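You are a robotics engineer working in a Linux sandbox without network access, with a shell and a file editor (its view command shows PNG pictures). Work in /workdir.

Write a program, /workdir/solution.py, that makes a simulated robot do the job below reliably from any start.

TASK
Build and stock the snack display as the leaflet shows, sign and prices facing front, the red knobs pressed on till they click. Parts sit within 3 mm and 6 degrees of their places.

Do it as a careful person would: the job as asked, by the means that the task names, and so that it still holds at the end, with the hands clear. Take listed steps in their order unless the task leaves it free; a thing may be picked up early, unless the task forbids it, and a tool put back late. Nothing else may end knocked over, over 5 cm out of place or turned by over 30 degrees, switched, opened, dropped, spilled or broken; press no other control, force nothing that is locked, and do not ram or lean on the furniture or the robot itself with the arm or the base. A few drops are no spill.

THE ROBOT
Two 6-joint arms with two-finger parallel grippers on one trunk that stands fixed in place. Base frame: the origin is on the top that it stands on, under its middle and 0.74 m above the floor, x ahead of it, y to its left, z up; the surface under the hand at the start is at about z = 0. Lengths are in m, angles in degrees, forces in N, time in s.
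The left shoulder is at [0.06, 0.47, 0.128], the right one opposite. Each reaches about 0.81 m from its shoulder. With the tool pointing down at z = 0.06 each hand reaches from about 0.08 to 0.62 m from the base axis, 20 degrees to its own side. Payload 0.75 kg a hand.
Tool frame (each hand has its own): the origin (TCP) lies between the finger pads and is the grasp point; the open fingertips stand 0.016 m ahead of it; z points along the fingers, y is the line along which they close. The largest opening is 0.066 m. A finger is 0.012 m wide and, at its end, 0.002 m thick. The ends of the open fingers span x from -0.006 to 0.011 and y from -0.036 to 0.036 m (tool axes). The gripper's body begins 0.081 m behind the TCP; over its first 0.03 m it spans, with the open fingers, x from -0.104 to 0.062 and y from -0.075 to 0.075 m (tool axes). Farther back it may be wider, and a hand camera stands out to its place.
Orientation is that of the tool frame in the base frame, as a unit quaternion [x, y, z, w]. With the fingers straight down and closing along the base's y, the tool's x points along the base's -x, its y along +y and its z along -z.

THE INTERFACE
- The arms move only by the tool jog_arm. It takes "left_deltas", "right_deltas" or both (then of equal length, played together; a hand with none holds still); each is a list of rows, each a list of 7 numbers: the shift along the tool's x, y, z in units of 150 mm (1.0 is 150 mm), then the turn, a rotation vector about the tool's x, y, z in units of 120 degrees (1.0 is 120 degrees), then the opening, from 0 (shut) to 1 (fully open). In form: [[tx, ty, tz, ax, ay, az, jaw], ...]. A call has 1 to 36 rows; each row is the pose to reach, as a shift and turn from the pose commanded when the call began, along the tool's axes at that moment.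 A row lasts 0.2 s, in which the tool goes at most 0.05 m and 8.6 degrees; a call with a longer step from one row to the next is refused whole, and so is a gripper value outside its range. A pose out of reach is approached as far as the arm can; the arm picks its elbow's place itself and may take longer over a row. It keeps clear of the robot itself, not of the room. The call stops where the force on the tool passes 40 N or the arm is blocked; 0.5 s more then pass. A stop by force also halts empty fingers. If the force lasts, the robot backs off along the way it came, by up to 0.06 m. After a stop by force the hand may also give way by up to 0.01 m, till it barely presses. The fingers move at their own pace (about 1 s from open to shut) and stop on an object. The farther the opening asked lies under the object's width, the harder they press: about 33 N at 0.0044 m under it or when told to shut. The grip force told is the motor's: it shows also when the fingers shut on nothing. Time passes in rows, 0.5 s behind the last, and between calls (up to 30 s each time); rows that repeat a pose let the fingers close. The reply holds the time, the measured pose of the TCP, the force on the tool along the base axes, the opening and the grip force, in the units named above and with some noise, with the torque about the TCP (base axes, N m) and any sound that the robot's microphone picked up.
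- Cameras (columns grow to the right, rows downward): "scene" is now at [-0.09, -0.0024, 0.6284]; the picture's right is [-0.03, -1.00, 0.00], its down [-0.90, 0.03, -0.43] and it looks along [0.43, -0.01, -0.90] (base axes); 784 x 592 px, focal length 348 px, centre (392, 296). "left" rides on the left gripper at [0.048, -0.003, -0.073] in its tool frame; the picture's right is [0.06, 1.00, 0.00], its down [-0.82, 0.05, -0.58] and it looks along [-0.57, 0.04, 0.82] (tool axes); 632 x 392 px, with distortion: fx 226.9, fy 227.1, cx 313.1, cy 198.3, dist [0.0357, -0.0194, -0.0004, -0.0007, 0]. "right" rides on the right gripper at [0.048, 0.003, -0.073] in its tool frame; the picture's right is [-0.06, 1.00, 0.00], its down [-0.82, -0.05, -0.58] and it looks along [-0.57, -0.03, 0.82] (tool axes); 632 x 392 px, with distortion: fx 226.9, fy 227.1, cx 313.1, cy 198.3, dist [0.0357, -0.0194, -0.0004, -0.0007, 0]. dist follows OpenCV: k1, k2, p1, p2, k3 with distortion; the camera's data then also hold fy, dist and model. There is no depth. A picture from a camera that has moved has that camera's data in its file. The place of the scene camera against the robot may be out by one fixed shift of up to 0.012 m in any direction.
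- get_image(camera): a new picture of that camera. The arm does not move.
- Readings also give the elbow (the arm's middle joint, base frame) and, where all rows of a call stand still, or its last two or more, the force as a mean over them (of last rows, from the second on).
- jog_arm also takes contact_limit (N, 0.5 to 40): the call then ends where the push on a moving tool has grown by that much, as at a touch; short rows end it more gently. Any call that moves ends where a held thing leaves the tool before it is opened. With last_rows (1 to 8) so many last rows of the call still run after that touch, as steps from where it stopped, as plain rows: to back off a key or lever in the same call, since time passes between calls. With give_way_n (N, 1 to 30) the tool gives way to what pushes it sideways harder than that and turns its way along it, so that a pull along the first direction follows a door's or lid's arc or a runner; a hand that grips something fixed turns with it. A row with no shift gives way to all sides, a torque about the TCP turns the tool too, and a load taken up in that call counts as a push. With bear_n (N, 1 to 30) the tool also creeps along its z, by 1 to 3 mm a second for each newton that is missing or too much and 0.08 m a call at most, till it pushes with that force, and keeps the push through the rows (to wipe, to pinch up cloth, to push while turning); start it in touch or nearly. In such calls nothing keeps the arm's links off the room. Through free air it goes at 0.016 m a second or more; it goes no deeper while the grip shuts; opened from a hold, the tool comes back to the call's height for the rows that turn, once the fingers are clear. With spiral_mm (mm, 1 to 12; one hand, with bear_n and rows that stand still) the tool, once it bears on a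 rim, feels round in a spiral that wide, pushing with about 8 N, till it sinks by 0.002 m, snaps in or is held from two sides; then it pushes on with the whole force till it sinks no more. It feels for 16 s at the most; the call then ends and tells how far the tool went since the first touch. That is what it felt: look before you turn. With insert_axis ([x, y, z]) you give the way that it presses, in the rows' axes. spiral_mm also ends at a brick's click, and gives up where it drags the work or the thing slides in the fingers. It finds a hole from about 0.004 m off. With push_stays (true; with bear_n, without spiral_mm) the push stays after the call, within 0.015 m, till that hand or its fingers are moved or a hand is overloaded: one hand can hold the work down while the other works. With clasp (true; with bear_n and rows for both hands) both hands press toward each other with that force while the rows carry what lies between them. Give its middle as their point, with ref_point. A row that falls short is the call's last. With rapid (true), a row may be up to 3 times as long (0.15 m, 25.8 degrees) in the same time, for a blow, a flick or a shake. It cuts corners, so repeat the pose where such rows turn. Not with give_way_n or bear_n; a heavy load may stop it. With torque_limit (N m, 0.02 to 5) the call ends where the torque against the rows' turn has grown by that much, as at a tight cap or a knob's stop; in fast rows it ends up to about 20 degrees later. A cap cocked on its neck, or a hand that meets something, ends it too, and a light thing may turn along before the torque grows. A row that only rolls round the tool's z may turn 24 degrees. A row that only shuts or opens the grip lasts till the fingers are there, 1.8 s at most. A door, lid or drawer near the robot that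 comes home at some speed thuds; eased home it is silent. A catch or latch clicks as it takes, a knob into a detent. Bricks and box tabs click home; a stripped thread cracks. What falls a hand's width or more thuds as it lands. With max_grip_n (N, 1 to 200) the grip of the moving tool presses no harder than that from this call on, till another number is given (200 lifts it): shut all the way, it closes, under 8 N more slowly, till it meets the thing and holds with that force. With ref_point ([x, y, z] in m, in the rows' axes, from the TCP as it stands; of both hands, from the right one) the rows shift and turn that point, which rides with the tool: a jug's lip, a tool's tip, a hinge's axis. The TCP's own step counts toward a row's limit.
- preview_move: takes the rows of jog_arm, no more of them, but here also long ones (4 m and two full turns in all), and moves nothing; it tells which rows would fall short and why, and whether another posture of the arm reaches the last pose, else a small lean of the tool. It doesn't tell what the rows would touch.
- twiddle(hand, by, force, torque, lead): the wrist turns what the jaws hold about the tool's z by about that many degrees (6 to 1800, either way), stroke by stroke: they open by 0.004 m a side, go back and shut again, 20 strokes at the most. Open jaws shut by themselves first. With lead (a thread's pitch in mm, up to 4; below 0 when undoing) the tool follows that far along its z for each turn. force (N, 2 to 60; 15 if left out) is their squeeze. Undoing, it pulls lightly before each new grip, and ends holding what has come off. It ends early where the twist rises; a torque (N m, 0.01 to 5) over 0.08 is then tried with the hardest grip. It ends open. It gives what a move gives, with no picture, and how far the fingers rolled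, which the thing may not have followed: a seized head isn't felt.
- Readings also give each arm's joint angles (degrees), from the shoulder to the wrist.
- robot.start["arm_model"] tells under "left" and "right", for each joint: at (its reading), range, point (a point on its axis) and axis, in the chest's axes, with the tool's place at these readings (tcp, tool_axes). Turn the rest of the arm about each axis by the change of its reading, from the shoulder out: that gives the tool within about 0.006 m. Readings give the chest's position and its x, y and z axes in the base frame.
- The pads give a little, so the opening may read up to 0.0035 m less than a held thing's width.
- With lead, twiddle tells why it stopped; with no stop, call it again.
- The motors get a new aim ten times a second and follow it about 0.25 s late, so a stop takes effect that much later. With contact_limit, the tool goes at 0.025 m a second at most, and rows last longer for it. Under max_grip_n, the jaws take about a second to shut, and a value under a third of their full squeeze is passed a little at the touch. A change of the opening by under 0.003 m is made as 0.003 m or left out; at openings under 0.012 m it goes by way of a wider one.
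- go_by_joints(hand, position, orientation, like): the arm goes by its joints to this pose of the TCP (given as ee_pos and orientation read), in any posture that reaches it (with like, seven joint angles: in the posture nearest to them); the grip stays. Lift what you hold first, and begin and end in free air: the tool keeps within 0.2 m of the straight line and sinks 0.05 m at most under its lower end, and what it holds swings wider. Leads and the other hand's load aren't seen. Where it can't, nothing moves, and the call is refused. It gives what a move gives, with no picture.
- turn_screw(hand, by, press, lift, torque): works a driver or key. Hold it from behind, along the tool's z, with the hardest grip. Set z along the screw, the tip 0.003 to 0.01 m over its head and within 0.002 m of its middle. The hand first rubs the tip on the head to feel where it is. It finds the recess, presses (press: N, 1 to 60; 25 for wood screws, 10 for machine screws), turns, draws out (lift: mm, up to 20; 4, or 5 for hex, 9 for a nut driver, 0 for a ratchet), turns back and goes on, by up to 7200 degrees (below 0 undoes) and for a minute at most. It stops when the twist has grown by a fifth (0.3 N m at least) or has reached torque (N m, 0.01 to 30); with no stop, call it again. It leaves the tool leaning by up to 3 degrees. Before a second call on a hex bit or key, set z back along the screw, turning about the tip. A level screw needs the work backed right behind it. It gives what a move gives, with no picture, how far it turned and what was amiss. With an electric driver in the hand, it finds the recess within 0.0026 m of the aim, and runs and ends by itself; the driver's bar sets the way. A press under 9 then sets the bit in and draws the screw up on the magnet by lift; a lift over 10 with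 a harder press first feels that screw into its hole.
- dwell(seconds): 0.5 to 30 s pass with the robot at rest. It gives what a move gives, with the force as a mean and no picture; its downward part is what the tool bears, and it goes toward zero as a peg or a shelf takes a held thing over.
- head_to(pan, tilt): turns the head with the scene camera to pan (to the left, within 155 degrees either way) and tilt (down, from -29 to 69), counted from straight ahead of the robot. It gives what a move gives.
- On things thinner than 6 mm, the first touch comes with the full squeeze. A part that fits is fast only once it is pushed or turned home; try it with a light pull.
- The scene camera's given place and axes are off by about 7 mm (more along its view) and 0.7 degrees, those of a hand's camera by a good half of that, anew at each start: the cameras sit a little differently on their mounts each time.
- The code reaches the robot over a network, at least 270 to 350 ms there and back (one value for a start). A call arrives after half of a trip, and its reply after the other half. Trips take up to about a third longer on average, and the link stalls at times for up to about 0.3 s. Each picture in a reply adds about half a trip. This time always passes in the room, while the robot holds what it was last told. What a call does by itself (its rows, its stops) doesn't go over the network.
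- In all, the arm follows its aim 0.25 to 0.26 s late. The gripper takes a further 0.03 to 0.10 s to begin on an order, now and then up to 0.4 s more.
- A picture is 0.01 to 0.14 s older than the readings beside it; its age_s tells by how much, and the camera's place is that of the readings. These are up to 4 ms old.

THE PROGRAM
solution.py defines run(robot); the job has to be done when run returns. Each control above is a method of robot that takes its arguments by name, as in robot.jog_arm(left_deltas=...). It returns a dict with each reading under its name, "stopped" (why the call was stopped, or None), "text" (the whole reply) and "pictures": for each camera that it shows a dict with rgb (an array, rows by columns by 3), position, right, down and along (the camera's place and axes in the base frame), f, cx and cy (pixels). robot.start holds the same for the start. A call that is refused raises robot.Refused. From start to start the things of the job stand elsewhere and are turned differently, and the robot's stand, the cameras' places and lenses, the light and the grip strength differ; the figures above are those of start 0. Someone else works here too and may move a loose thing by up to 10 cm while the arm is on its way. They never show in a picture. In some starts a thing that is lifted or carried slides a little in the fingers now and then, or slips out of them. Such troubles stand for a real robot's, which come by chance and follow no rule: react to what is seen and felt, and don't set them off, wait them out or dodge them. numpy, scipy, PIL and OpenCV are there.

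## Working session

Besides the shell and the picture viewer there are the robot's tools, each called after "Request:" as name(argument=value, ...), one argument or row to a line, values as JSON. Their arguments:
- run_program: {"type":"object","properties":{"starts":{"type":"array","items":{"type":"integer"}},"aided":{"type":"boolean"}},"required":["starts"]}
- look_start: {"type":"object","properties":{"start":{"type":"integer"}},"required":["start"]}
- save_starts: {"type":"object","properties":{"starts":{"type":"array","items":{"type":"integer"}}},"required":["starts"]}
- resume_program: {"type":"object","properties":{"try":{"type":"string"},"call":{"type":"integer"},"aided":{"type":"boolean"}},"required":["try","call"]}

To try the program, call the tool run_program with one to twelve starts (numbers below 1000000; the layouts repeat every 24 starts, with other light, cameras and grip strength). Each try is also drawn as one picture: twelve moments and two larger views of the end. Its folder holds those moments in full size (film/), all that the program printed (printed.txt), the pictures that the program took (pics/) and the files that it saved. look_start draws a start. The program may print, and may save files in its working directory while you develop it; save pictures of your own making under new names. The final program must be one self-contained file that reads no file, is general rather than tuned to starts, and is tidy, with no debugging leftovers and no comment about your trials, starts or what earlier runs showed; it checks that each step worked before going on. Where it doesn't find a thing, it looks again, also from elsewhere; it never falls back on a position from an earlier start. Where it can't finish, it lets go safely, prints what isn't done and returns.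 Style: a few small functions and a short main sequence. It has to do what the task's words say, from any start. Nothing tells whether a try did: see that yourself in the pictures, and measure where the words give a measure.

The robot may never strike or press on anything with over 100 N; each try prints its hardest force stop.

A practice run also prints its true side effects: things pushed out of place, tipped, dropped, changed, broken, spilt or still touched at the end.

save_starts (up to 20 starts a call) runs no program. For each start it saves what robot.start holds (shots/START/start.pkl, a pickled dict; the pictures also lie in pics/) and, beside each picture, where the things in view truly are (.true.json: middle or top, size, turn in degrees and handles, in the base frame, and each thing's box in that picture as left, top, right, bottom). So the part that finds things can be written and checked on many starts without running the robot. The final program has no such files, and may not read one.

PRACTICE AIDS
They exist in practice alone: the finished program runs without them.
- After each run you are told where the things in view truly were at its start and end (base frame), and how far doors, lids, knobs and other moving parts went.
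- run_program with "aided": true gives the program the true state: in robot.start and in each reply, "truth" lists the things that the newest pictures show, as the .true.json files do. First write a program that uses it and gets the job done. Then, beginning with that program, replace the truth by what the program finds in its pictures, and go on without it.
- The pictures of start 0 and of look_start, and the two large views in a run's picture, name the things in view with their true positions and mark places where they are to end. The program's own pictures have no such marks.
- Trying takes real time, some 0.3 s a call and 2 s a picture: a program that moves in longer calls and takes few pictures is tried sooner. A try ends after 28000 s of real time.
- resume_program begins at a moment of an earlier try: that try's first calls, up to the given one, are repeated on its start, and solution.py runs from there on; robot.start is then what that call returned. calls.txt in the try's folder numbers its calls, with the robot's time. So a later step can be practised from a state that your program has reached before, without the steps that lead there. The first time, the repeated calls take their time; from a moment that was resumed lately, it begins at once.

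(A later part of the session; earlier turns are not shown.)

View /workdir/v/a.jpg

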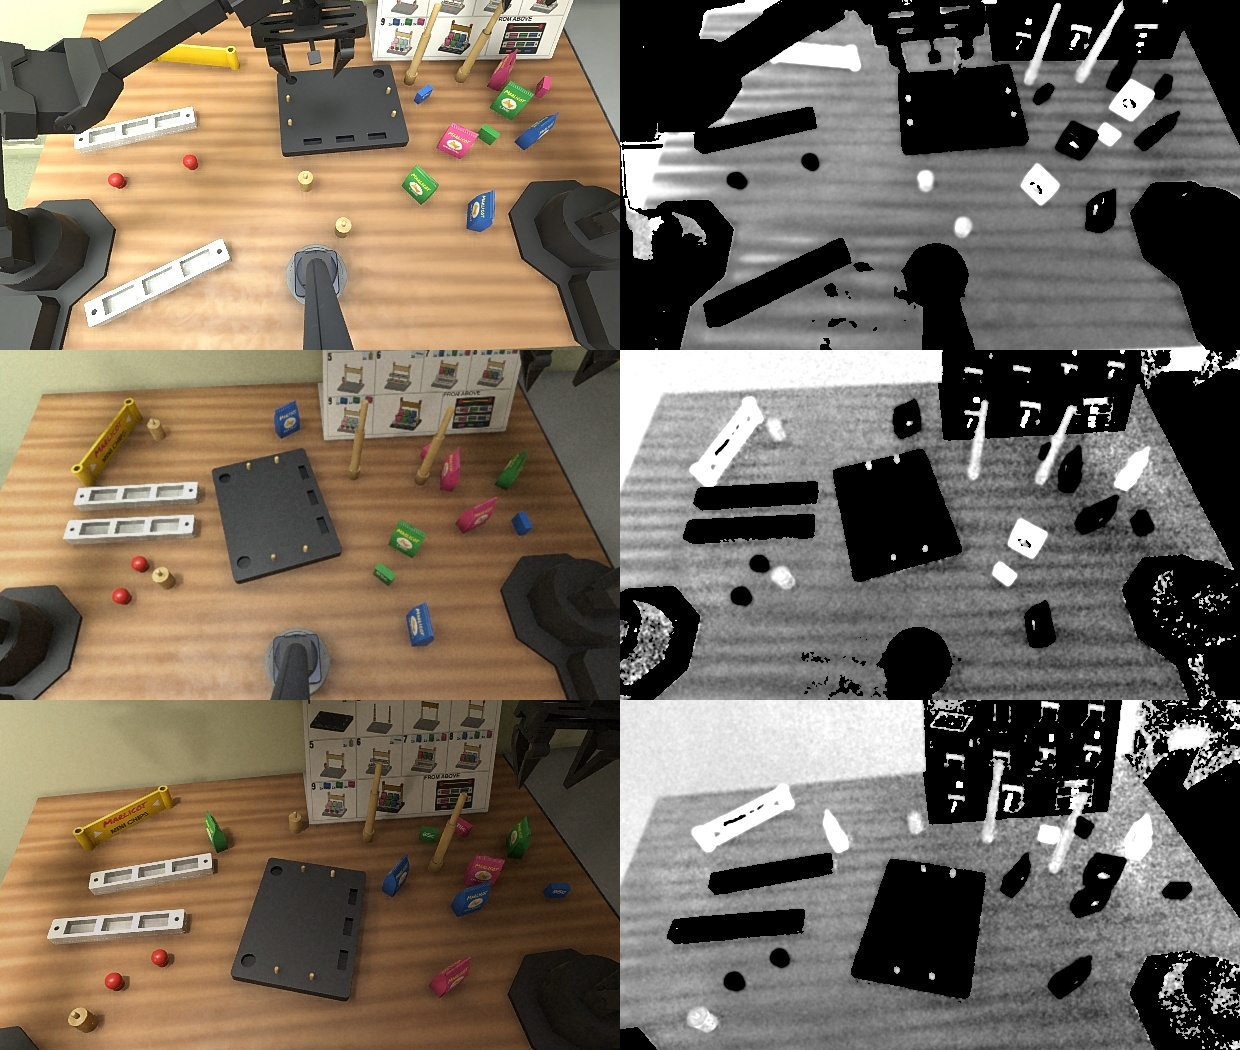

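```bash
cd /workdir; ls; ls exp runs shots/0 shots/0/pics; wc -l exp/*.py
```

```text
dev
exp
leaf.py
pics
runs
shots
solution.py
start0
v
exp:
base.py
e1.py
e2.py
e3.py
pl.pkl
t1.py
t2.py
t3.py
t4.py
t5.py
vis0.py

runs:
002_start1
004_start9
005_start9
006_start2
006_start5
007_start10
007_start8
007_start9

shots/0:
pics
start.pkl

shots/0/pics:
000_left.json
000_left.png
000_left.true.json
000_right.json
000_right.png
000_right.true.json
000_scene.json
000_scene.png
000_scene.true.json
   63 exp/base.py
   18 exp/e1.py
   56 exp/e2.py
   46 exp/e3.py
   17 exp/t1.py
   39 exp/t2.py
   61 exp/t3.py
   32 exp/t4.py
   11 exp/t5.py
  145 exp/vis0.py
  488 total
```

```bash
cd /workdir; cat exp/base.py; cat exp/vis0.py
```

```text
import json, time
import numpy as np
from scipy.spatial.transform import Rotation as Rot

SIDE = {'left': 1.0, 'right': -1.0}
UP, FORE, HAND, BEND = np.hypot(0.3, 0.06), 0.3, 0.1998, np.arctan2(0.06, 0.3)
LOW = np.radians([-175, -104, 2, -175, -105, -175]); HIGH = np.radians([175, 70, 178, 175, 126, 175])

def rx(a): c, s = np.cos(a), np.sin(a); return np.array([[1, 0, 0], [0, c, -s], [0, s, c]])
def ry(a): c, s = np.cos(a), np.sin(a); return np.array([[c, 0, s], [0, 1, 0], [-s, 0, c]])
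def rz(a): c, s = np.cos(a), np.sin(a); return np.array([[c, -s, 0], [s, c, 0], [0, 0, 1]])
def pose(R=np.eye(3), p=(0, 0, 0)):
    T = np.eye(4); T[:3, :3] = R; T[:3, 3] = p; return T
def inv(T): return pose(T[:3, :3].T, -T[:3, :3].T @ T[:3, 3])
def rotvec(R): return Rot.from_matrix(R).as_rotvec()
def rotmat(w): return Rot.from_rotvec(w).as_matrix()

def fk(h, q):
    s = -SIDE[h]
    sh = np.array([0.06, 0.47 * SIDE[h], 0.128])
    R = rz(s * q[0]) @ ry(q[1])
    el = sh + R @ [0.06, 0, 0.3]
    R = R @ ry(q[2])
    wr = el + R[:, 2] * FORE
    R = R @ rz(s * q[3]) @ ry(q[4]) @ rz(s * q[5])
    return pose(R, wr + R[:, 2] * HAND)

def ik(h, T):
    s = -SIDE[h]
    w = T[:3, 3] - HAND * T[:3, 2] - [0.06, 0.47 * SIDE[h], 0.128]
    a = np.arctan2(w[1], w[0]); r = np.hypot(w[0], w[1]); d = np.linalg.norm(w)
    c = (d * d - UP ** 2 - FORE ** 2) / (2 * UP * FORE)
    if abs(c) > 1: return None
    e = np.arccos(c)
    u = np.arctan2(r, w[2]) - np.arctan2(FORE * np.sin(e), UP + FORE * c)
    M = (rz(a) @ ry(u + e)).T @ T[:3, :3]
    return np.array([s * a, u - BEND, e + BEND, s * np.arctan2(M[1, 2], M[0, 2]), np.arccos(np.clip(M[2, 2], -1, 1)), s * np.arctan2(M[2, 1], -M[2, 0])])

DOWN = ry(np.pi)
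def tool(p, yaw=0, pitch=0, roll=0):
    return pose(rz(np.radians(yaw)) @ ry(-np.radians(pitch)) @ DOWN @ rz(np.radians(roll)), p)

class Rig:
    def __init__(s, robot):
        s.r = robot; s.last = robot.start; s.log = []; s.n = 0
        s.cmd = {h: s.read(h) for h in SIDE}; s.jaw = {h: 1.0 for h in SIDE}
    def read(s, h): return pose(Rot.from_quat(s.last[h + '_orientation']).as_matrix(), s.last[h + '_ee_pos'])
    def note(s, **k):
        s.log.append(dict(k, cmd={h: s.cmd[h].tolist() for h in SIDE}, read={a: b for a, b in s.last.items() if a not in ('pictures', 'arm_model')}))
    def move(s, h, T, jaw=None, step=0.03, turn=7, hold=1, **kw):
        if jaw is not None: s.jaw[h] = jaw
        D = inv(s.cmd[h]) @ T; d = D[:3, 3]; w = np.degrees(rotvec(D[:3, :3]))
        n = int(min(36 - hold, max(1, np.ceil(np.linalg.norm(d) / step), np.ceil(np.linalg.norm(w) / turn))))
        rows = [list(d * k / n / 0.15) + list(w * k / n / 120) + [s.jaw[h]] for k in list(range(1, n + 1)) + [n] * hold]
        s.last = s.r.jog_arm(**{h + '_deltas': rows}, **kw); s.cmd[h] = T.copy()
        if s.last['stopped']: print('STOP', s.last['stopped'])
        s.note(kind='move', hand=h)
        return s.last
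    def look(s, c, tag=''):
        r = s.r.get_image(camera=c); s.n += 1
        s.note(kind='look', cam=c, tag=tag, truth=r.get('truth'))
        return r['pictures'][c]
    def save(s): json.dump(s.log, open('log.json', 'w'))
import sys; sys.path.insert(0,'/workdir/exp')
from base import *
import cv2, glob
np.set_printoptions(suppress=True, linewidth=200)

def disc(r, x=0, y=0, n=24):
    a = np.arange(n) * 2 * np.pi / n
    return np.c_[x + r * np.cos(a), y + r * np.sin(a)]
def rect(w, d, x=0, y=0, r=0):
    if not r: return np.array([[1, 1], [-1, 1], [-1, -1], [1, -1]]) * [w / 2, d / 2] + [x, y]
    return np.vstack([c + disc(r, n=16)[np.arange(4 * k, 4 * k + 5) % 16] for k, c in enumerate(rect(w - 2 * r, d - 2 * r, x, y))])
def unit(v): return v / (np.linalg.norm(v, axis=-1, keepdims=True) + 1e-12)

class Shape:
    def __init__(s, solids, rims=(), counts=None):
        s.solids, edges = [], []
        for i, rings in enumerate(solids):
            V = np.array([np.c_[p, np.full(len(p), z)] for p, z in rings]) / 1000
            W = np.roll(V, -1, 1)
            N = unit(np.cross(W[:-1] - V[:-1] + W[1:] - V[1:], V[1:] - V[:-1]))
            cap = np.tile([0, 0, 1.], (1, V.shape[1], 1))
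            F = np.concatenate([-cap, N, cap])
            edges += [np.stack(e, -2).reshape(-1, 4, 3) for e in ((V, W, F[:-1], F[1:]), (V[:-1], V[1:], N, np.roll(N, 1, 1)))]
            n = np.vstack([N.reshape(-1, 3), [0, 0, -1], [0, 0, 1]])
            s.solids.append(np.c_[n, (n * np.vstack([V[:-1].reshape(-1, 3), V[0, 0], V[-1, 0]])).sum(1)])
        k = sum(len(e) for e in edges)
        for p, z in rims:
            V = np.c_[p, np.full(len(p), z)] / 1000; W = np.roll(V, -1, 0); up = np.tile([0, 0, 1.], (len(V), 1))
            edges.append(np.stack([V, W, up, up], 1))
        E = np.vstack(edges); L = np.linalg.norm(E[:, 1] - E[:, 0], axis=1)
        s.counts = c = np.ceil(L / 0.002).astype(int) if counts is None else counts
        i = np.repeat(np.arange(len(E)), c); f = np.concatenate([(np.arange(m) + 0.5) / m for m in c])
        s.P = E[i, 0] + f[:, None] * (E[i, 1] - E[i, 0]); s.t = unit(E[i, 1] - E[i, 0]); s.n1, s.n2 = E[i, 2], E[i, 3]
        s.rim = i >= k; s.sharp = ((s.n1 * s.n2).sum(1) < 0.6) | s.rim; s.len = (L / c)[i]

def hidden(shape, eye, P):
    out = np.zeros(len(P), bool); D = P - eye; L = np.linalg.norm(D, axis=1)
    for S in shape.solids:
        num = S[:, 3] - 0.0002 - S[:, :3] @ eye; den = D @ S[:, :3].T + 1e-12; t = num / den
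        lo = np.where(den < 0, t, 0).max(1); hi = np.where(den > 0, t, 1).min(1)
        out |= np.maximum(lo, 0) < np.minimum(hi, 1)
    return out

class Pic:
    def __init__(s, rgb, m):
        s.f, s.c = m['f'], np.array([m['cx'], m['cy']])
        s.T = pose(Rot.from_matrix(np.array([m['right'], m['down'], m['along']]).T).as_matrix(), m['position'])
        if 'dist' in m:
            K = np.array([[m['f'], 0, m['cx']], [0, m['fy'], m['cy']], [0, 0, 1]]); K2 = K.copy(); K2[1, 1] = m['f']
            rgb = cv2.remap(rgb, *cv2.initUndistortRectifyMap(K, np.array(m['dist']), None, K2, rgb.shape[1::-1], cv2.CV_32FC1), cv2.INTER_CUBIC, borderMode=cv2.BORDER_REPLICATE)
        s.rgb = rgb; s.im = cv2.GaussianBlur(rgb.astype('f4'), (0, 0), 0.7); s.block = np.zeros(rgb.shape[:2], 'u1')
    def px(s, Q): return s.c + s.f * Q[..., :2] / Q[..., 2:]

def outline(pic, shape, M, gap=3.0):
    eye = inv(M)[:3, 3]; D = eye - shape.P
    a, b = (D * shape.n1).sum(1) > 0, (D * shape.n2).sum(1) > 0
    i = np.nonzero((a != b) | (a & b & shape.sharp))[0]
    Q = shape.P[i] @ M[:3, :3].T + M[:3, 3]; ok = Q[:, 2] > 0.02; i, Q = i[ok], Q[ok]
    u = pic.px(Q); t = pic.px(Q + shape.len[i, None] * shape.t[i] @ M[:3, :3].T) - u
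    h, w = pic.block.shape
    ok = (u[:, 0] > 7) & (u[:, 0] < w - 8) & (u[:, 1] > 7) & (u[:, 1] < h - 8)
    i, u, t = i[ok], u[ok], t[ok]
    ok = (pic.block[u[:, 1].astype(int), u[:, 0].astype(int)] == 0) & ~hidden(shape, eye, shape.P[i])
    i, u, t = i[ok], u[ok], t[ok]
    c = np.floor(np.cumsum(np.minimum(np.linalg.norm(t, axis=1) / gap, 1))); ok = np.diff(c, prepend=0) > 0
    i, u, t = i[ok], u[ok], unit(t[ok])
    return i, u, t[:, ::-1] * [1, -1]

def profile(pic, u, n, R):
    s = np.arange(-R - 1, R + 1.1, 0.5)
    G = 0
    for k in (-1, 0, 1):
        X = (u[:, None] + s[None, :, None] * n[:, None] + k * (n[:, ::-1] * [1, -1])[:, None]).astype('f4')
        G = G + cv2.remap(pic.im, X[..., 0], X[..., 1], cv2.INTER_LINEAR, borderMode=cv2.BORDER_REPLICATE) / 3
    return s[2:-2], np.linalg.norm(G[:, 4:] - G[:, :-4], axis=2)

def snap(pic, u, n, R):
    s, g = profile(pic, u, n, R)
    pk = (g[:, 1:-1] >= g[:, :-2]) & (g[:, 1:-1] > g[:, 2:])
    k = (pk * g[:, 1:-1] / (g[:, 1:-1] + 25) * np.exp(-0.5 * (s[1:-1] / (0.6 * R)) ** 2)).argmax(1) + 1; j = np.arange(len(u))
    a, b, c = g[j, k - 1], g[j, k], g[j, k + 1]
    d = s[k] + 0.25 * np.clip((a - c) / (a - 2 * b + c - 1e-6), -1, 1)
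    return d, pk[j, k - 1] * np.clip((b - 5) / 15, 0, 1)

def jac(pic, Q, n):
    a = np.c_[n, -(n * Q[:, :2]).sum(1) / Q[:, 2]] * pic.f / Q[:, 2:]
    return a

def fit(pic, shape, M, sched=(24, 16, 16, 10, 10, 6, 4, 3, 2, 2)):
    M = M.copy()
    for R in sched:
        i, u, n = outline(pic, shape, M)
        d, w = snap(pic, u, n, R)
        Q = shape.P[i] @ M[:3, :3].T + M[:3, 3]; a = jac(pic, Q, n); c = Q.mean(0)
        J = np.c_[a, np.cross(Q - c, a)]; x = np.zeros(6)
        for _ in range(6):
            W = w / (1 + ((d - J @ x) / (0.2 * R)) ** 2) ** 2
            x = np.linalg.solve(J.T @ (W[:, None] * J) + np.diag([1e4] * 3 + [1e2] * 3), J.T @ (W * d))
        Rm = rotmat(x[3:]); M = pose(Rm, c + x[:3] - Rm @ c) @ M
    return M, (i, u + d[:, None] * n, n, W, d - J @ x)

def draw(pic, items, k=1):
    im = cv2.resize(pic.rgb[:, :, ::-1], None, fx=k, fy=k, interpolation=cv2.INTER_CUBIC)
    for shape, M, col in items:
        for p in outline(pic, shape, M)[1]: cv2.circle(im, tuple(np.round((p + 0.5) * k - 0.5).astype(int)), 0 if k < 3 else 1, col, -1)
    return im

def load(run):
    L = json.load(open(f'/workdir/runs/{run}/log.json')); F = [f for f in sorted(glob.glob(f'/workdir/runs/{run}/pics/*.png')) if '/000_' not in f]
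    out = []
    for e, f in zip([e for e in L if e['kind'] == 'look'], F):
        p = Pic(cv2.imread(f)[:, :, ::-1].copy(), json.load(open(f[:-4] + '.json'))); p.e = e; p.cam = e['cam']; p.tag = e['tag']
        if p.cam != 'scene':
            r = e['read']; p.q = np.radians(np.delete(r[p.cam + '_joint angles'], 2)); p.tool = pose(Rot.from_quat(r[p.cam + '_orientation']).as_matrix(), r[p.cam + '_ee_pos'])
            m = np.zeros_like(p.block)
            for poly in ([[0,150],[120,150],[225,132],[240,170],[140,392],[0,392]], [[632,190],[520,172],[385,140],[362,170],[440,392],[632,392]]):
                poly = np.array(poly)
                if p.cam == 'right': poly = poly * [-1, 1] + [626, 0]
                cv2.fillPoly(m, [poly], 1)
            p.block = m
        out.append(p)
    return out

PL = dict(h=20, r=8, sx=98, sy=80, sr=12.5, px=109, py1=24, py2=-36, pr=4, pz=33, pt=2.5, tx=66, ty=-82, tw=37.5, td=15.5)
def plinth(g, counts=None):
    sol = [[(rect(260, 204, r=g['r']), 0), (rect(260, 204, r=g['r']), g['h'])]]
    for sx in (-1, 1):
        for y in (g['py1'], g['py2']):
            sol.append([(disc(g['pr'], sx * g['px'], y, 16), g['h']), (disc(g['pr'], sx * g['px'], y, 16), g['pz']), (disc(g['pt'], sx * g['px'], y, 16), 36)])
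    return Shape(sol, [(disc(g['sr'], sx * g['sx'], g['sy']), g['h']) for sx in (-1, 1)] + [(rect(g['tw'], g['td'], k * g['tx'], g['ty']), g['h']) for k in (-1, 0, 1)], counts)

def bundle(make, g, pics, Ms, keys, iters=6, R=(4, 3, 3, 2, 2, 2)):
    g = dict(g)
    for it in range(iters):
        S = make(g); dS = [(make(dict(g, **{k: g[k] + 0.01}), S.counts).P - S.P) / 0.01 for k in keys]
        H = np.eye(len(keys)) * 0.3; b = np.zeros(len(keys))
        for j, p in enumerate(pics):
            Ms[j], (i, m, n, W, r) = fit(p, S, Ms[j], (R[it], R[it])); M = Ms[j]
            Q = S.P[i] @ M[:3, :3].T + M[:3, 3]; a = jac(p, Q, n); r = ((m - p.px(Q)) * n).sum(1)
            A = np.c_[a, np.cross(Q, a)]; B = np.stack([((d[i] @ M[:3, :3].T) * a).sum(1) for d in dS], 1)
            K = np.linalg.solve(A.T @ (W[:, None] * A) + 1e-3 * np.eye(6), A.T @ (W[:, None] * B)); B = B - A @ K
            H += B.T @ (W[:, None] * B); b += B.T @ (W * r)
        for k, x in zip(keys, np.linalg.solve(H, b)): g[k] += x
    print({k: (round(float(g[k]), 2), round(float(s), 2)) for k, s in zip(keys, np.sqrt(np.diag(np.linalg.inv(H))) * 0.5)})
    return g
```

```bash
cd /workdir; cat exp/t3.py; cat exp/t2.py; cat exp/e3.py; ls dev pics v start0 start0/pics; cat shots/0/pics/000_scene.true.json | head -60
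```

```text
from vis0 import *
def lathe(prof,x=0,y=0,n=24): return [(disc(r,x,y,n),z) for r,z in prof]
def shelf(g,c=None): return Shape([[(rect(240,40,r=g['r']),z) for z in (0,24)]],[(disc(g['hr'],s*108,0,16),24) for s in (-1,1)]+[(rect(g['w'],g['d'],k*g['x'],0),24) for k in (-1,0,1)]+[(rect(g['w'],g['d'],k*g['x'],0),g['z']) for k in (0,)][:0],c)
def header(g,c=None): return Shape([lathe([(11,0),(11,55)],s*98) for s in (-1,1)]+[[(rect(180,g['t']),z) for z in (g['z0'],g['z1'])]],[(disc(g['hr'],s*98,0),55) for s in (-1,1)],c)
def riser(g,c=None): return Shape([lathe([(14,0),(14,g['h'])]),lathe([(g['r'],g['h']),(g['r'],g['c']),(g['t'],54)],n=16)],[],c)
def knob(g,c=None): return Shape([lathe([(g['r'],0),(g['r'],g['h'])]),lathe([(g['R']*np.cos(a),32-g['R']+g['R']*np.sin(a)) for a in np.radians(np.arange(-60,90,15).tolist()+[87])])],[],c)
def mast(g,c=None): return Shape([lathe([(12,0),(12,g['h1'])]),lathe([(g['r2'],g['h1']),(g['r2'],g['h2'])]),lathe([(g['r3'],g['h2']),(g['r3'],g['c']),(g['t'],208)])],[],c)
def bag(g,c=None): return Shape([[(rect(52,g['d0']),0),(rect(52,26),g['h1']),(rect(52,g['d2']),g['h2']),(rect(52,g['d3']),g['h3'])],[(rect(52,g['d3']),g['h3']),(rect(52,g['d3']),80)]],[],c)
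def tag(g,c=None): return Shape([[(rect(36,g['d']),0),(rect(36,g['d']),g['h'])]],[],c)
def fitp(p,S,M,sched,M0):
    M=M.copy()
    for R in sched:
        i,u,n=outline(p,S,M); d,w=snap(p,u,n,R)
        Q=S.P[i]@M[:3,:3].T+M[:3,3]; a=jac(p,Q,n); c=Q.mean(0); J=np.c_[a,np.cross(Q-c,a)]; x=np.zeros(6)
        for _ in range(6):
            W=w/(1+((d-J@x)/(0.2*R))**2)**2
            x=np.linalg.solve(J.T@(W[:,None]*J)+np.diag([1e4]*3+[3e4]*3),J.T@(W*d))
        Rm=rotmat(x[3:]); M=pose(Rm,c+x[:3]-Rm@c)@M
    return M,W.mean()
def coarse(p,S,M):
    best=[]
    for dz in (0,-0.006):
        M1=pose(p=[0,0,dz])@M
        i,u,n=outline(p,S,M1); gx=cv2.Sobel(p.im,-1,1,0)/4; gy=cv2.Sobel(p.im,-1,0,1)/4
        D=np.array([(a,b) for a in range(-30,31,1) for b in range(-30,31,1)]); X=np.clip(np.round(u[None]+D[:,None]).astype(int),0,[631,391])
        G=np.linalg.norm(gx[X[...,1],X[...,0]]*n[None,:,:1]+gy[X[...,1],X[...,0]]*n[None,:,1:],axis=2); sc=(G/(G+25)).mean(1)
        z=(S.P[i]@M1[:3,:3].T+M1[:3,3])[:,2].mean()
        for k in np.argsort(-sc)[[0,30]]: best.append(fitp(p,S,pose(p=np.r_[D[k]*z/p.f,0])@M1,(8,6,6,4,3,2),M))
    return max(best,key=lambda b:b[1])
CAL={'006_start5':([6.1,-1.1,2.8],[0,.2,0],[-.2,.1,.1,1,0,2.2]),'007_start9':([3.4,1.2,4.3],[.2,.3,.1],[-.9,.4,-.1,1.1,1.3,.8])}
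def go(run,p,S,O):
    if run=='007_start8':
        c=np.array([0.35,-0.276,0.208]); d=unit((p.T[:3,3]-c)*[1,1,0]); sd=np.cross([0,0,1],d); R=[]
        for a in (-0.004,0,0.004):
          for b in (-0.008,-0.004,0,0.004,0.008,0.012):
            for t in (-.03,0,.03):
                Rm=rotmat(-d*0.06+sd*t); O1=pose(Rm,c-sd*(0.006+a)+[0,0,b]-Rm@[0,0,0.208]); R.append(fitp(p,S,inv(p.T)@O1,(6,4,3,2),None))
                Rm=rotmat(d*0.06+sd*t); O1=pose(Rm,c-sd*(0.006+a)+[0,0,b]-Rm@[0,0,0.208]); R.append(fitp(p,S,inv(p.T)@O1,(6,4,3,2),None))
        return max(R,key=lambda r:r[1])
    if run not in CAL: return coarse(p,S,inv(p.T)@O)
    t,r,dq=CAL[run]; C=fk(p.cam,p.q+np.radians(dq))@inv(fk(p.cam,p.q))@p.T@pose(rotmat(np.radians(r)),np.array(t)/1000)
    return fitp(p,S,inv(C)@O,(8,6,6,4,3,2),None)

jobs=[('006_start5','shelf',shelf,dict(r=4,hr=4.5,w=53,d=27,x=66,z=8),['r','hr','w','d','x'],(0.326,0.402,-88)),
('006_start5','header',header,dict(t=5,z0=0,z1=55,hr=7),['t','z0','z1','hr'],(0.477,0.261,-113)),
('007_start9','riser',riser,dict(h=40,r=4,c=50,t=2.4),['h','r','c','t'],(0.464,0.318,0)),
('007_start9','knob',knob,dict(r=10,h=10,R=13.5),['r'],(0.237,0.378,0)),
('007_start8','mast',mast,dict(h1=25,r2=9,h2=142,r3=6,c=206,t=5),['h1','r2','h2','r3','c','t'],(0.35,-0.276,0)),
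('007_start10','bag',bag,dict(d0=25.5,h1=36,h2=56,d2=18,h3=72,d3=3),['d0','h1','d2','h3','d3'],(0.437,-0.34,-69)),
('007_start9','tag',tag,dict(d=14,h=32),['d','h'],(0.169,0.224,73))]
ims=[]
for run,t,make,g,keys,o in jobs[3:]:
    P=[p for p in load(run) if p.tag==t]; S=make(g); O=pose(rz(np.radians(o[2])),[o[0],o[1],0])
    R=[go(run,p,S,O) for p in P]; print(t,[round(float(r[1]),2) for r in R])
    P=[p for p,r in zip(P,R) if r[1]>0.2]; Ms=[r[0] for r in R if r[1]>0.2]
    g=bundle(make,g,P,Ms,keys,8,(8,6,4,4,3,2,2,2)); S=make(g)
    for j in {'shelf':[1],'header':[1],'riser':[-1],'knob':[-1],'mast':[0,2],'bag':[3,6],'tag':[]}[t]:
        j=min(j,len(P)-1); u=outline(P[j],S,Ms[j])[1]; c=(u.min(0)+u.max(0))/2; w=min(130,(u.max(0)-u.min(0)).max()/2+10)
        im=draw(P[j],[(S,Ms[j],(255,0,0))],3); k=200/(3*w)
        ims.append(cv2.warpAffine(im,np.float32([[k,0,200-3*k*c[0]],[0,k,200-3*k*c[1]]]),(400,400)))
cv2.imwrite('/workdir/v/a.jpg',np.hstack(ims[:5]),[1,93])
from vis0 import *
from scipy.optimize import least_squares
PL.update(sy=78,px=108,pz=31.5,pt=2.4,tw=37,td=15)
S=plinth(PL)
def grav(h,q):
    a=q[1]+BEND; b=q[1]+q[2]; T=fk(h,q); r=np.array([np.cos(-SIDE[h]*q[0]),np.sin(-SIDE[h]*q[0]),0])
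    w=T[:3,2]@r
    return np.array([np.sin(a)*1.0+0.65*np.sin(b)+0.15*w, np.sin(b)+0.2*w, np.sin(q[4])*0+ (T[:3,2]@np.cross((rz(-SIDE[h]*q[0])@ry(b)@rz(-SIDE[h]*q[3]))[:,1],[0,0,-1]))*-1])
for run in ('005_start9','006_start5','006_start2'):
    D=[]
    for p in load(run):
        if p.cam=='scene' or p.tag not in ('','plinth'): continue
        t=[t for t in p.e['truth'] if 'plinth' in t['name']][0] if p.e['truth'] else dict(centre=[0.359,0.072],yaw=-91)
        if run=='006_start5' and t['yaw']!=-80: 
            p.g=1
        else: p.g=0
        p.O=pose(rz(np.radians(t['yaw'])),t['centre'][:2]+[0]); M0=inv(p.T)@p.O
        if D: M0=inv(p.T@inv(D[-1].T)@D[-1].O@inv(D[-1].M))@p.O if False else inv(p.T@(inv(D[-1].T)@D[-1].O@inv(D[-1].M)))@p.O
        best=max([fit(p,S,m,(32,32,24,24,16,16,10,10,6,4,3,2,2)) for m in (M0,inv(p.T)@p.O)],key=lambda b:b[1][3].mean())
        p.M=best[0]; p.W=best[1][3].mean()
        if p.W>0.55: D.append(p)
    h=D[0].cam; X=inv(D[0].tool)@D[0].T
    def res(x,mode):
        out=[]
        for p in D:
            Tq=p.T@inv(X); q=ik(h,Tq); dq=x[12:18].copy()
            if mode>=2: dq[[1,2,4]]+=x[18:21]*grav(h,q)
            T=fk(h,q+dq) if mode else Tq
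            if mode in (0,3): T=pose(rotmat(x[24:27])@T[:3,:3],T[:3,3]+x[21:24])
            C=T@X@pose(rotmat(x[3:6]),x[0:3]); o=x[6+3*p.g:9+3*p.g]
            O=pose(rz(o[2])@p.O[:3,:3],p.O[:3,3]+[o[0],o[1],0]); Ct=O@inv(p.M)
            A=C@inv(X); B=Ct@inv(X)
            out.append(np.r_[(B[:3,3]-A[:3,3])*1000,np.degrees(rotvec(B[:3,:3]@A[:3,:3].T))*3])
        sig=np.r_[[.004]*3,[.006]*3,[.0003,.0003,.005]*2,[.03]*6,[.03]*3,[.005]*3,[.04]*3]
        return np.r_[np.ravel(out),x/sig*0.4]
    for mode in (0,1,2,3):
        r=least_squares(res,np.zeros(27),args=(mode,)); x=r.x; R=r.fun[:-27].reshape(-1,6)
        print(run,len(D),mode,'rms',np.sqrt((R**2).mean(0)).round(2)/[1,1,1,3,3,3],'\n   cam',(x[:3]*1000).round(1),np.degrees(x[3:6]).round(1),'dq',np.degrees(x[12:21]).round(1),'w',(x[21:24]*1000).round(1),np.degrees(x[24:]).round(1))
    if run=='005_start9': print((R/[1,1,1,3,3,3]).round(1))
def run(robot):
    g = Rig(robot)
    truth = {}
    for t in robot.start['truth']: truth.setdefault(t['name'], []).append(t)
    def reach(h, T):
        q = ik(h, T)
        return q is not None and q[2] > np.radians(35) and np.all(q > LOW + 0.08) and np.all(q < HIGH - 0.08)
    def up(h):
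        T = g.cmd[h].copy(); T[2, 3] = 0.27
        while not reach(h, T): T[:2, 3] += 0.02 * (np.array([0.06, 0.47 * SIDE[h]]) - T[:2, 3])
        g.move(h, T, step=0.045)
    def views(h, c, L, tag):
        first = True
        for (d, z, yaw, pitch) in L:
            T = tool([c[0] - d * np.cos(np.radians(yaw)), c[1] - d * np.sin(np.radians(yaw)), z], yaw, pitch)
            if not reach(h, T): print('skip', h, tag, d, z, yaw, pitch); continue
            if first:
                U = T.copy(); U[2, 3] = 0.27
                while not reach(h, U): U[:2, 3] += 0.02 * (np.array([0.06, 0.47 * SIDE[h]]) - U[:2, 3])
                g.move(h, U, step=0.045, turn=8); first = False
            g.move(h, T, hold=2, step=0.04, turn=8); g.look(h, tag)
        up(h)
    P = truth['display plinth'][0]['centre']
    if abs(P[0] - 0.359) < 0.003:
        h = 'left'; up(h)
        views(h, [0.237, 0.378], [(0.0,0.12,-20,0),(0.0,0.07,-20,0),(0.03,0.06,-20,25),(0.05,0.06,-20,40)], 'knob')
        views(h, [0.169, 0.224], [(0.0,0.12,-17,0),(0.0,0.07,-17,0),(0.0,0.07,-60,0),(0.0,0.07,-107,0),(0.0,0.07,-150,0),(0.0,0.07,-197,0)], 'tag')
        views(h, [0.464, 0.318], [(0.0,0.1,-40,0),(0.03,0.09,-40,25),(0.06,0.085,-40,40)], 'riser')
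        g.move(h, tool([0.35, 0.45, 0.3]))
        g.move(h, tool([0.5, 0.45, 0.3], 0, 70))
        for j in (1.0, 0.75, 0.5, 0.25, 0.0):
            g.move(h, g.cmd[h], jaw=j, hold=2); g.look(h, 'finger')
    elif abs(P[0] - 0.292) < 0.003:
        h = 'right'; up(h)
        m = truth['sign mast'][1]['centre']
        views(h, m, [(0.08,0.26,60,0),(0.11,0.2,60,0),(0.10,0.2,60,25),(0.07,0.22,60,40),(0.11,0.15,60,10)], 'mast')
        g.move(h, tool([0.3, -0.45, 0.35]))
        g.move(h, tool([0.4, -0.65, 0.35], -30, 70))
        for j in (1.0, 0.75, 0.5, 0.25, 0.0):
            g.move(h, g.cmd[h], jaw=j, hold=2); g.look(h, 'finger')
    else:
        h = 'right'; up(h)
        b = min(truth['green mini bag'], key=lambda t: t['centre'][0]); y = (b['yaw'] + 90 + 90) % 180 - 90
        print(b, y)
        views(h, b['centre'], [(0.0,0.17,y,0),(0.02,0.125,y,0),(0.06,0.115,y,15),(0.03,0.12,y+45,0),(0.0,0.13,y+90,0),(0.05,0.12,y+90,0),(0.08,0.11,y+90,20),(0.03,0.12,y+135,0),(0.03,0.12,y+180,0)], 'bag')
    g.save()
dev:

pics:

start0:
pics

start0/pics:
000_left.json
000_left.png
000_right.json
000_right.png
000_scene.json
000_scene.png

v:
a.jpg
a.png
b.jpg
lay0.jpg
lay1.jpg
lay2.jpg
lay3.jpg
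leaf0.jpg
leaf1.jpg
{"time_s": 0.0, "things": [{"name": "display plinth", "centre": [0.348, -0.066, 0.018], "size": [0.26, 0.204, 0.036], "yaw": -87.0, "tilt": 0, "foot_top_z": [0.0, 0.036], "box": [357, 194, 489, 287]}, {"name": "riser", "centre": [0.176, 0.012, 0.027], "size": [0.028, 0.028, 0.054], "yaw": -144.0, "tilt": 0, "foot_top_z": [0.0, 0.054], "box": [378, 301, 393, 322]}, {"name": "bag shelf", "centre": [0.004, 0.265, 0.012], "size": [0.24, 0.04, 0.024], "yaw": 115.0, "tilt": 0, "foot_top_z": [0.0, 0.024], "box": [165, 369, 312, 457]}, {"name": "pink mini bag", "centre": [0.245, -0.288, 0.04], "size": [0.052, 0.026, 0.08], "yaw": 56.0, "tilt": 0, "foot_top_z": [0.0, 0.08], "box": [516, 252, 558, 289]}, {"name": "green mini bag", "centre": [0.335, -0.423, 0.04], "size": [0.052, 0.026, 0.08], "yaw": -132.0, "tilt": 0, "foot_top_z": [0.0, 0.08], "box": [570, 211, 615, 250]}, {"name": "blue mini bag", "centre": [0.097, -0.302, 0.04], "size": [0.052, 0.026, 0.08], "yaw": 164.0, "tilt": 0, "foot_top_z": [0.0, 0.08], "box": [546, 320, 575, 362]}, {"name": "sign mast", "centre": [0.423, -0.231, 0.104], "size": [0.024, 0.024, 0.208], "yaw": -82.0, "tilt": 0, "foot_top_z": [0.0, 0.208], "box": [484, 133, 521, 216]}, {"name": "riser", "centre": [0.082, -0.051, 0.027], "size": [0.028, 0.028, 0.054], "yaw": 103.0, "tilt": 0, "foot_top_z": [0.0, 0.054], "box": [414, 347, 432, 368]}, {"name": "bag shelf", "centre": [0.311, 0.36, 0.012], "size": [0.24, 0.04, 0.024], "yaw": -77.0, "tilt": 0, "foot_top_z": [0.0, 0.024], "box": [155, 237, 278, 284]}, {"name": "pink mini bag", "centre": [0.415, -0.43, 0.04], "size": [0.052, 0.026, 0.08], "yaw": -34.0, "tilt": 0, "foot_top_z": [0.0, 0.08], "box": [567, 179, 598, 221]}, {"name": "green mini bag", "centre": [0.154, -0.201, 0.04], "size":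 [0.052, 0.026, 0.08], "yaw": 37.0, "tilt": 0, "foot_top_z": [0.0, 0.08], "box": [482, 295, 519, 335]}, {"name": "blue mini bag", "centre": [0.259, -0.453, 0.04], "size": [0.052, 0.026, 0.08], "yaw": 123.0, "tilt": 0, "foot_top_z": [0.0, 0.08], "box": [594, 242, 639, 280]}, {"name": "sign mast", "centre": [0.425, -0.349, 0.104], "size": [0.024, 0.024, 0.208], "yaw": -67.0, "tilt": 0, "foot_top_z": [0.0, 0.208], "box": [534, 131, 583, 213]}, {"name": "header sign", "centre": [0.5, 0.264, 0.028], "size": [0.218, 0.022, 0.055], "yaw": 81.0, "tilt": 0, "foot_top_z": [0.0, 0.055], "box": [231, 174, 320, 200]}, {"name": "pink price tag", "centre": [0.382, -0.518, 0.016], "size": [0.036, 0.014, 0.032], "yaw": 153.0, "tilt": 0, "foot_top_z": [0.0, 0.032], "box": [615, 206, 631, 228]}, {"name": "green price tag", "centre": [0.266, -0.365, 0.016], "size": [0.036, 0.014, 0.032], "yaw": 44.0, "tilt": 0, "foot_top_z": [0.0, 0.032], "box": [557, 254, 580, 276]}]}
```

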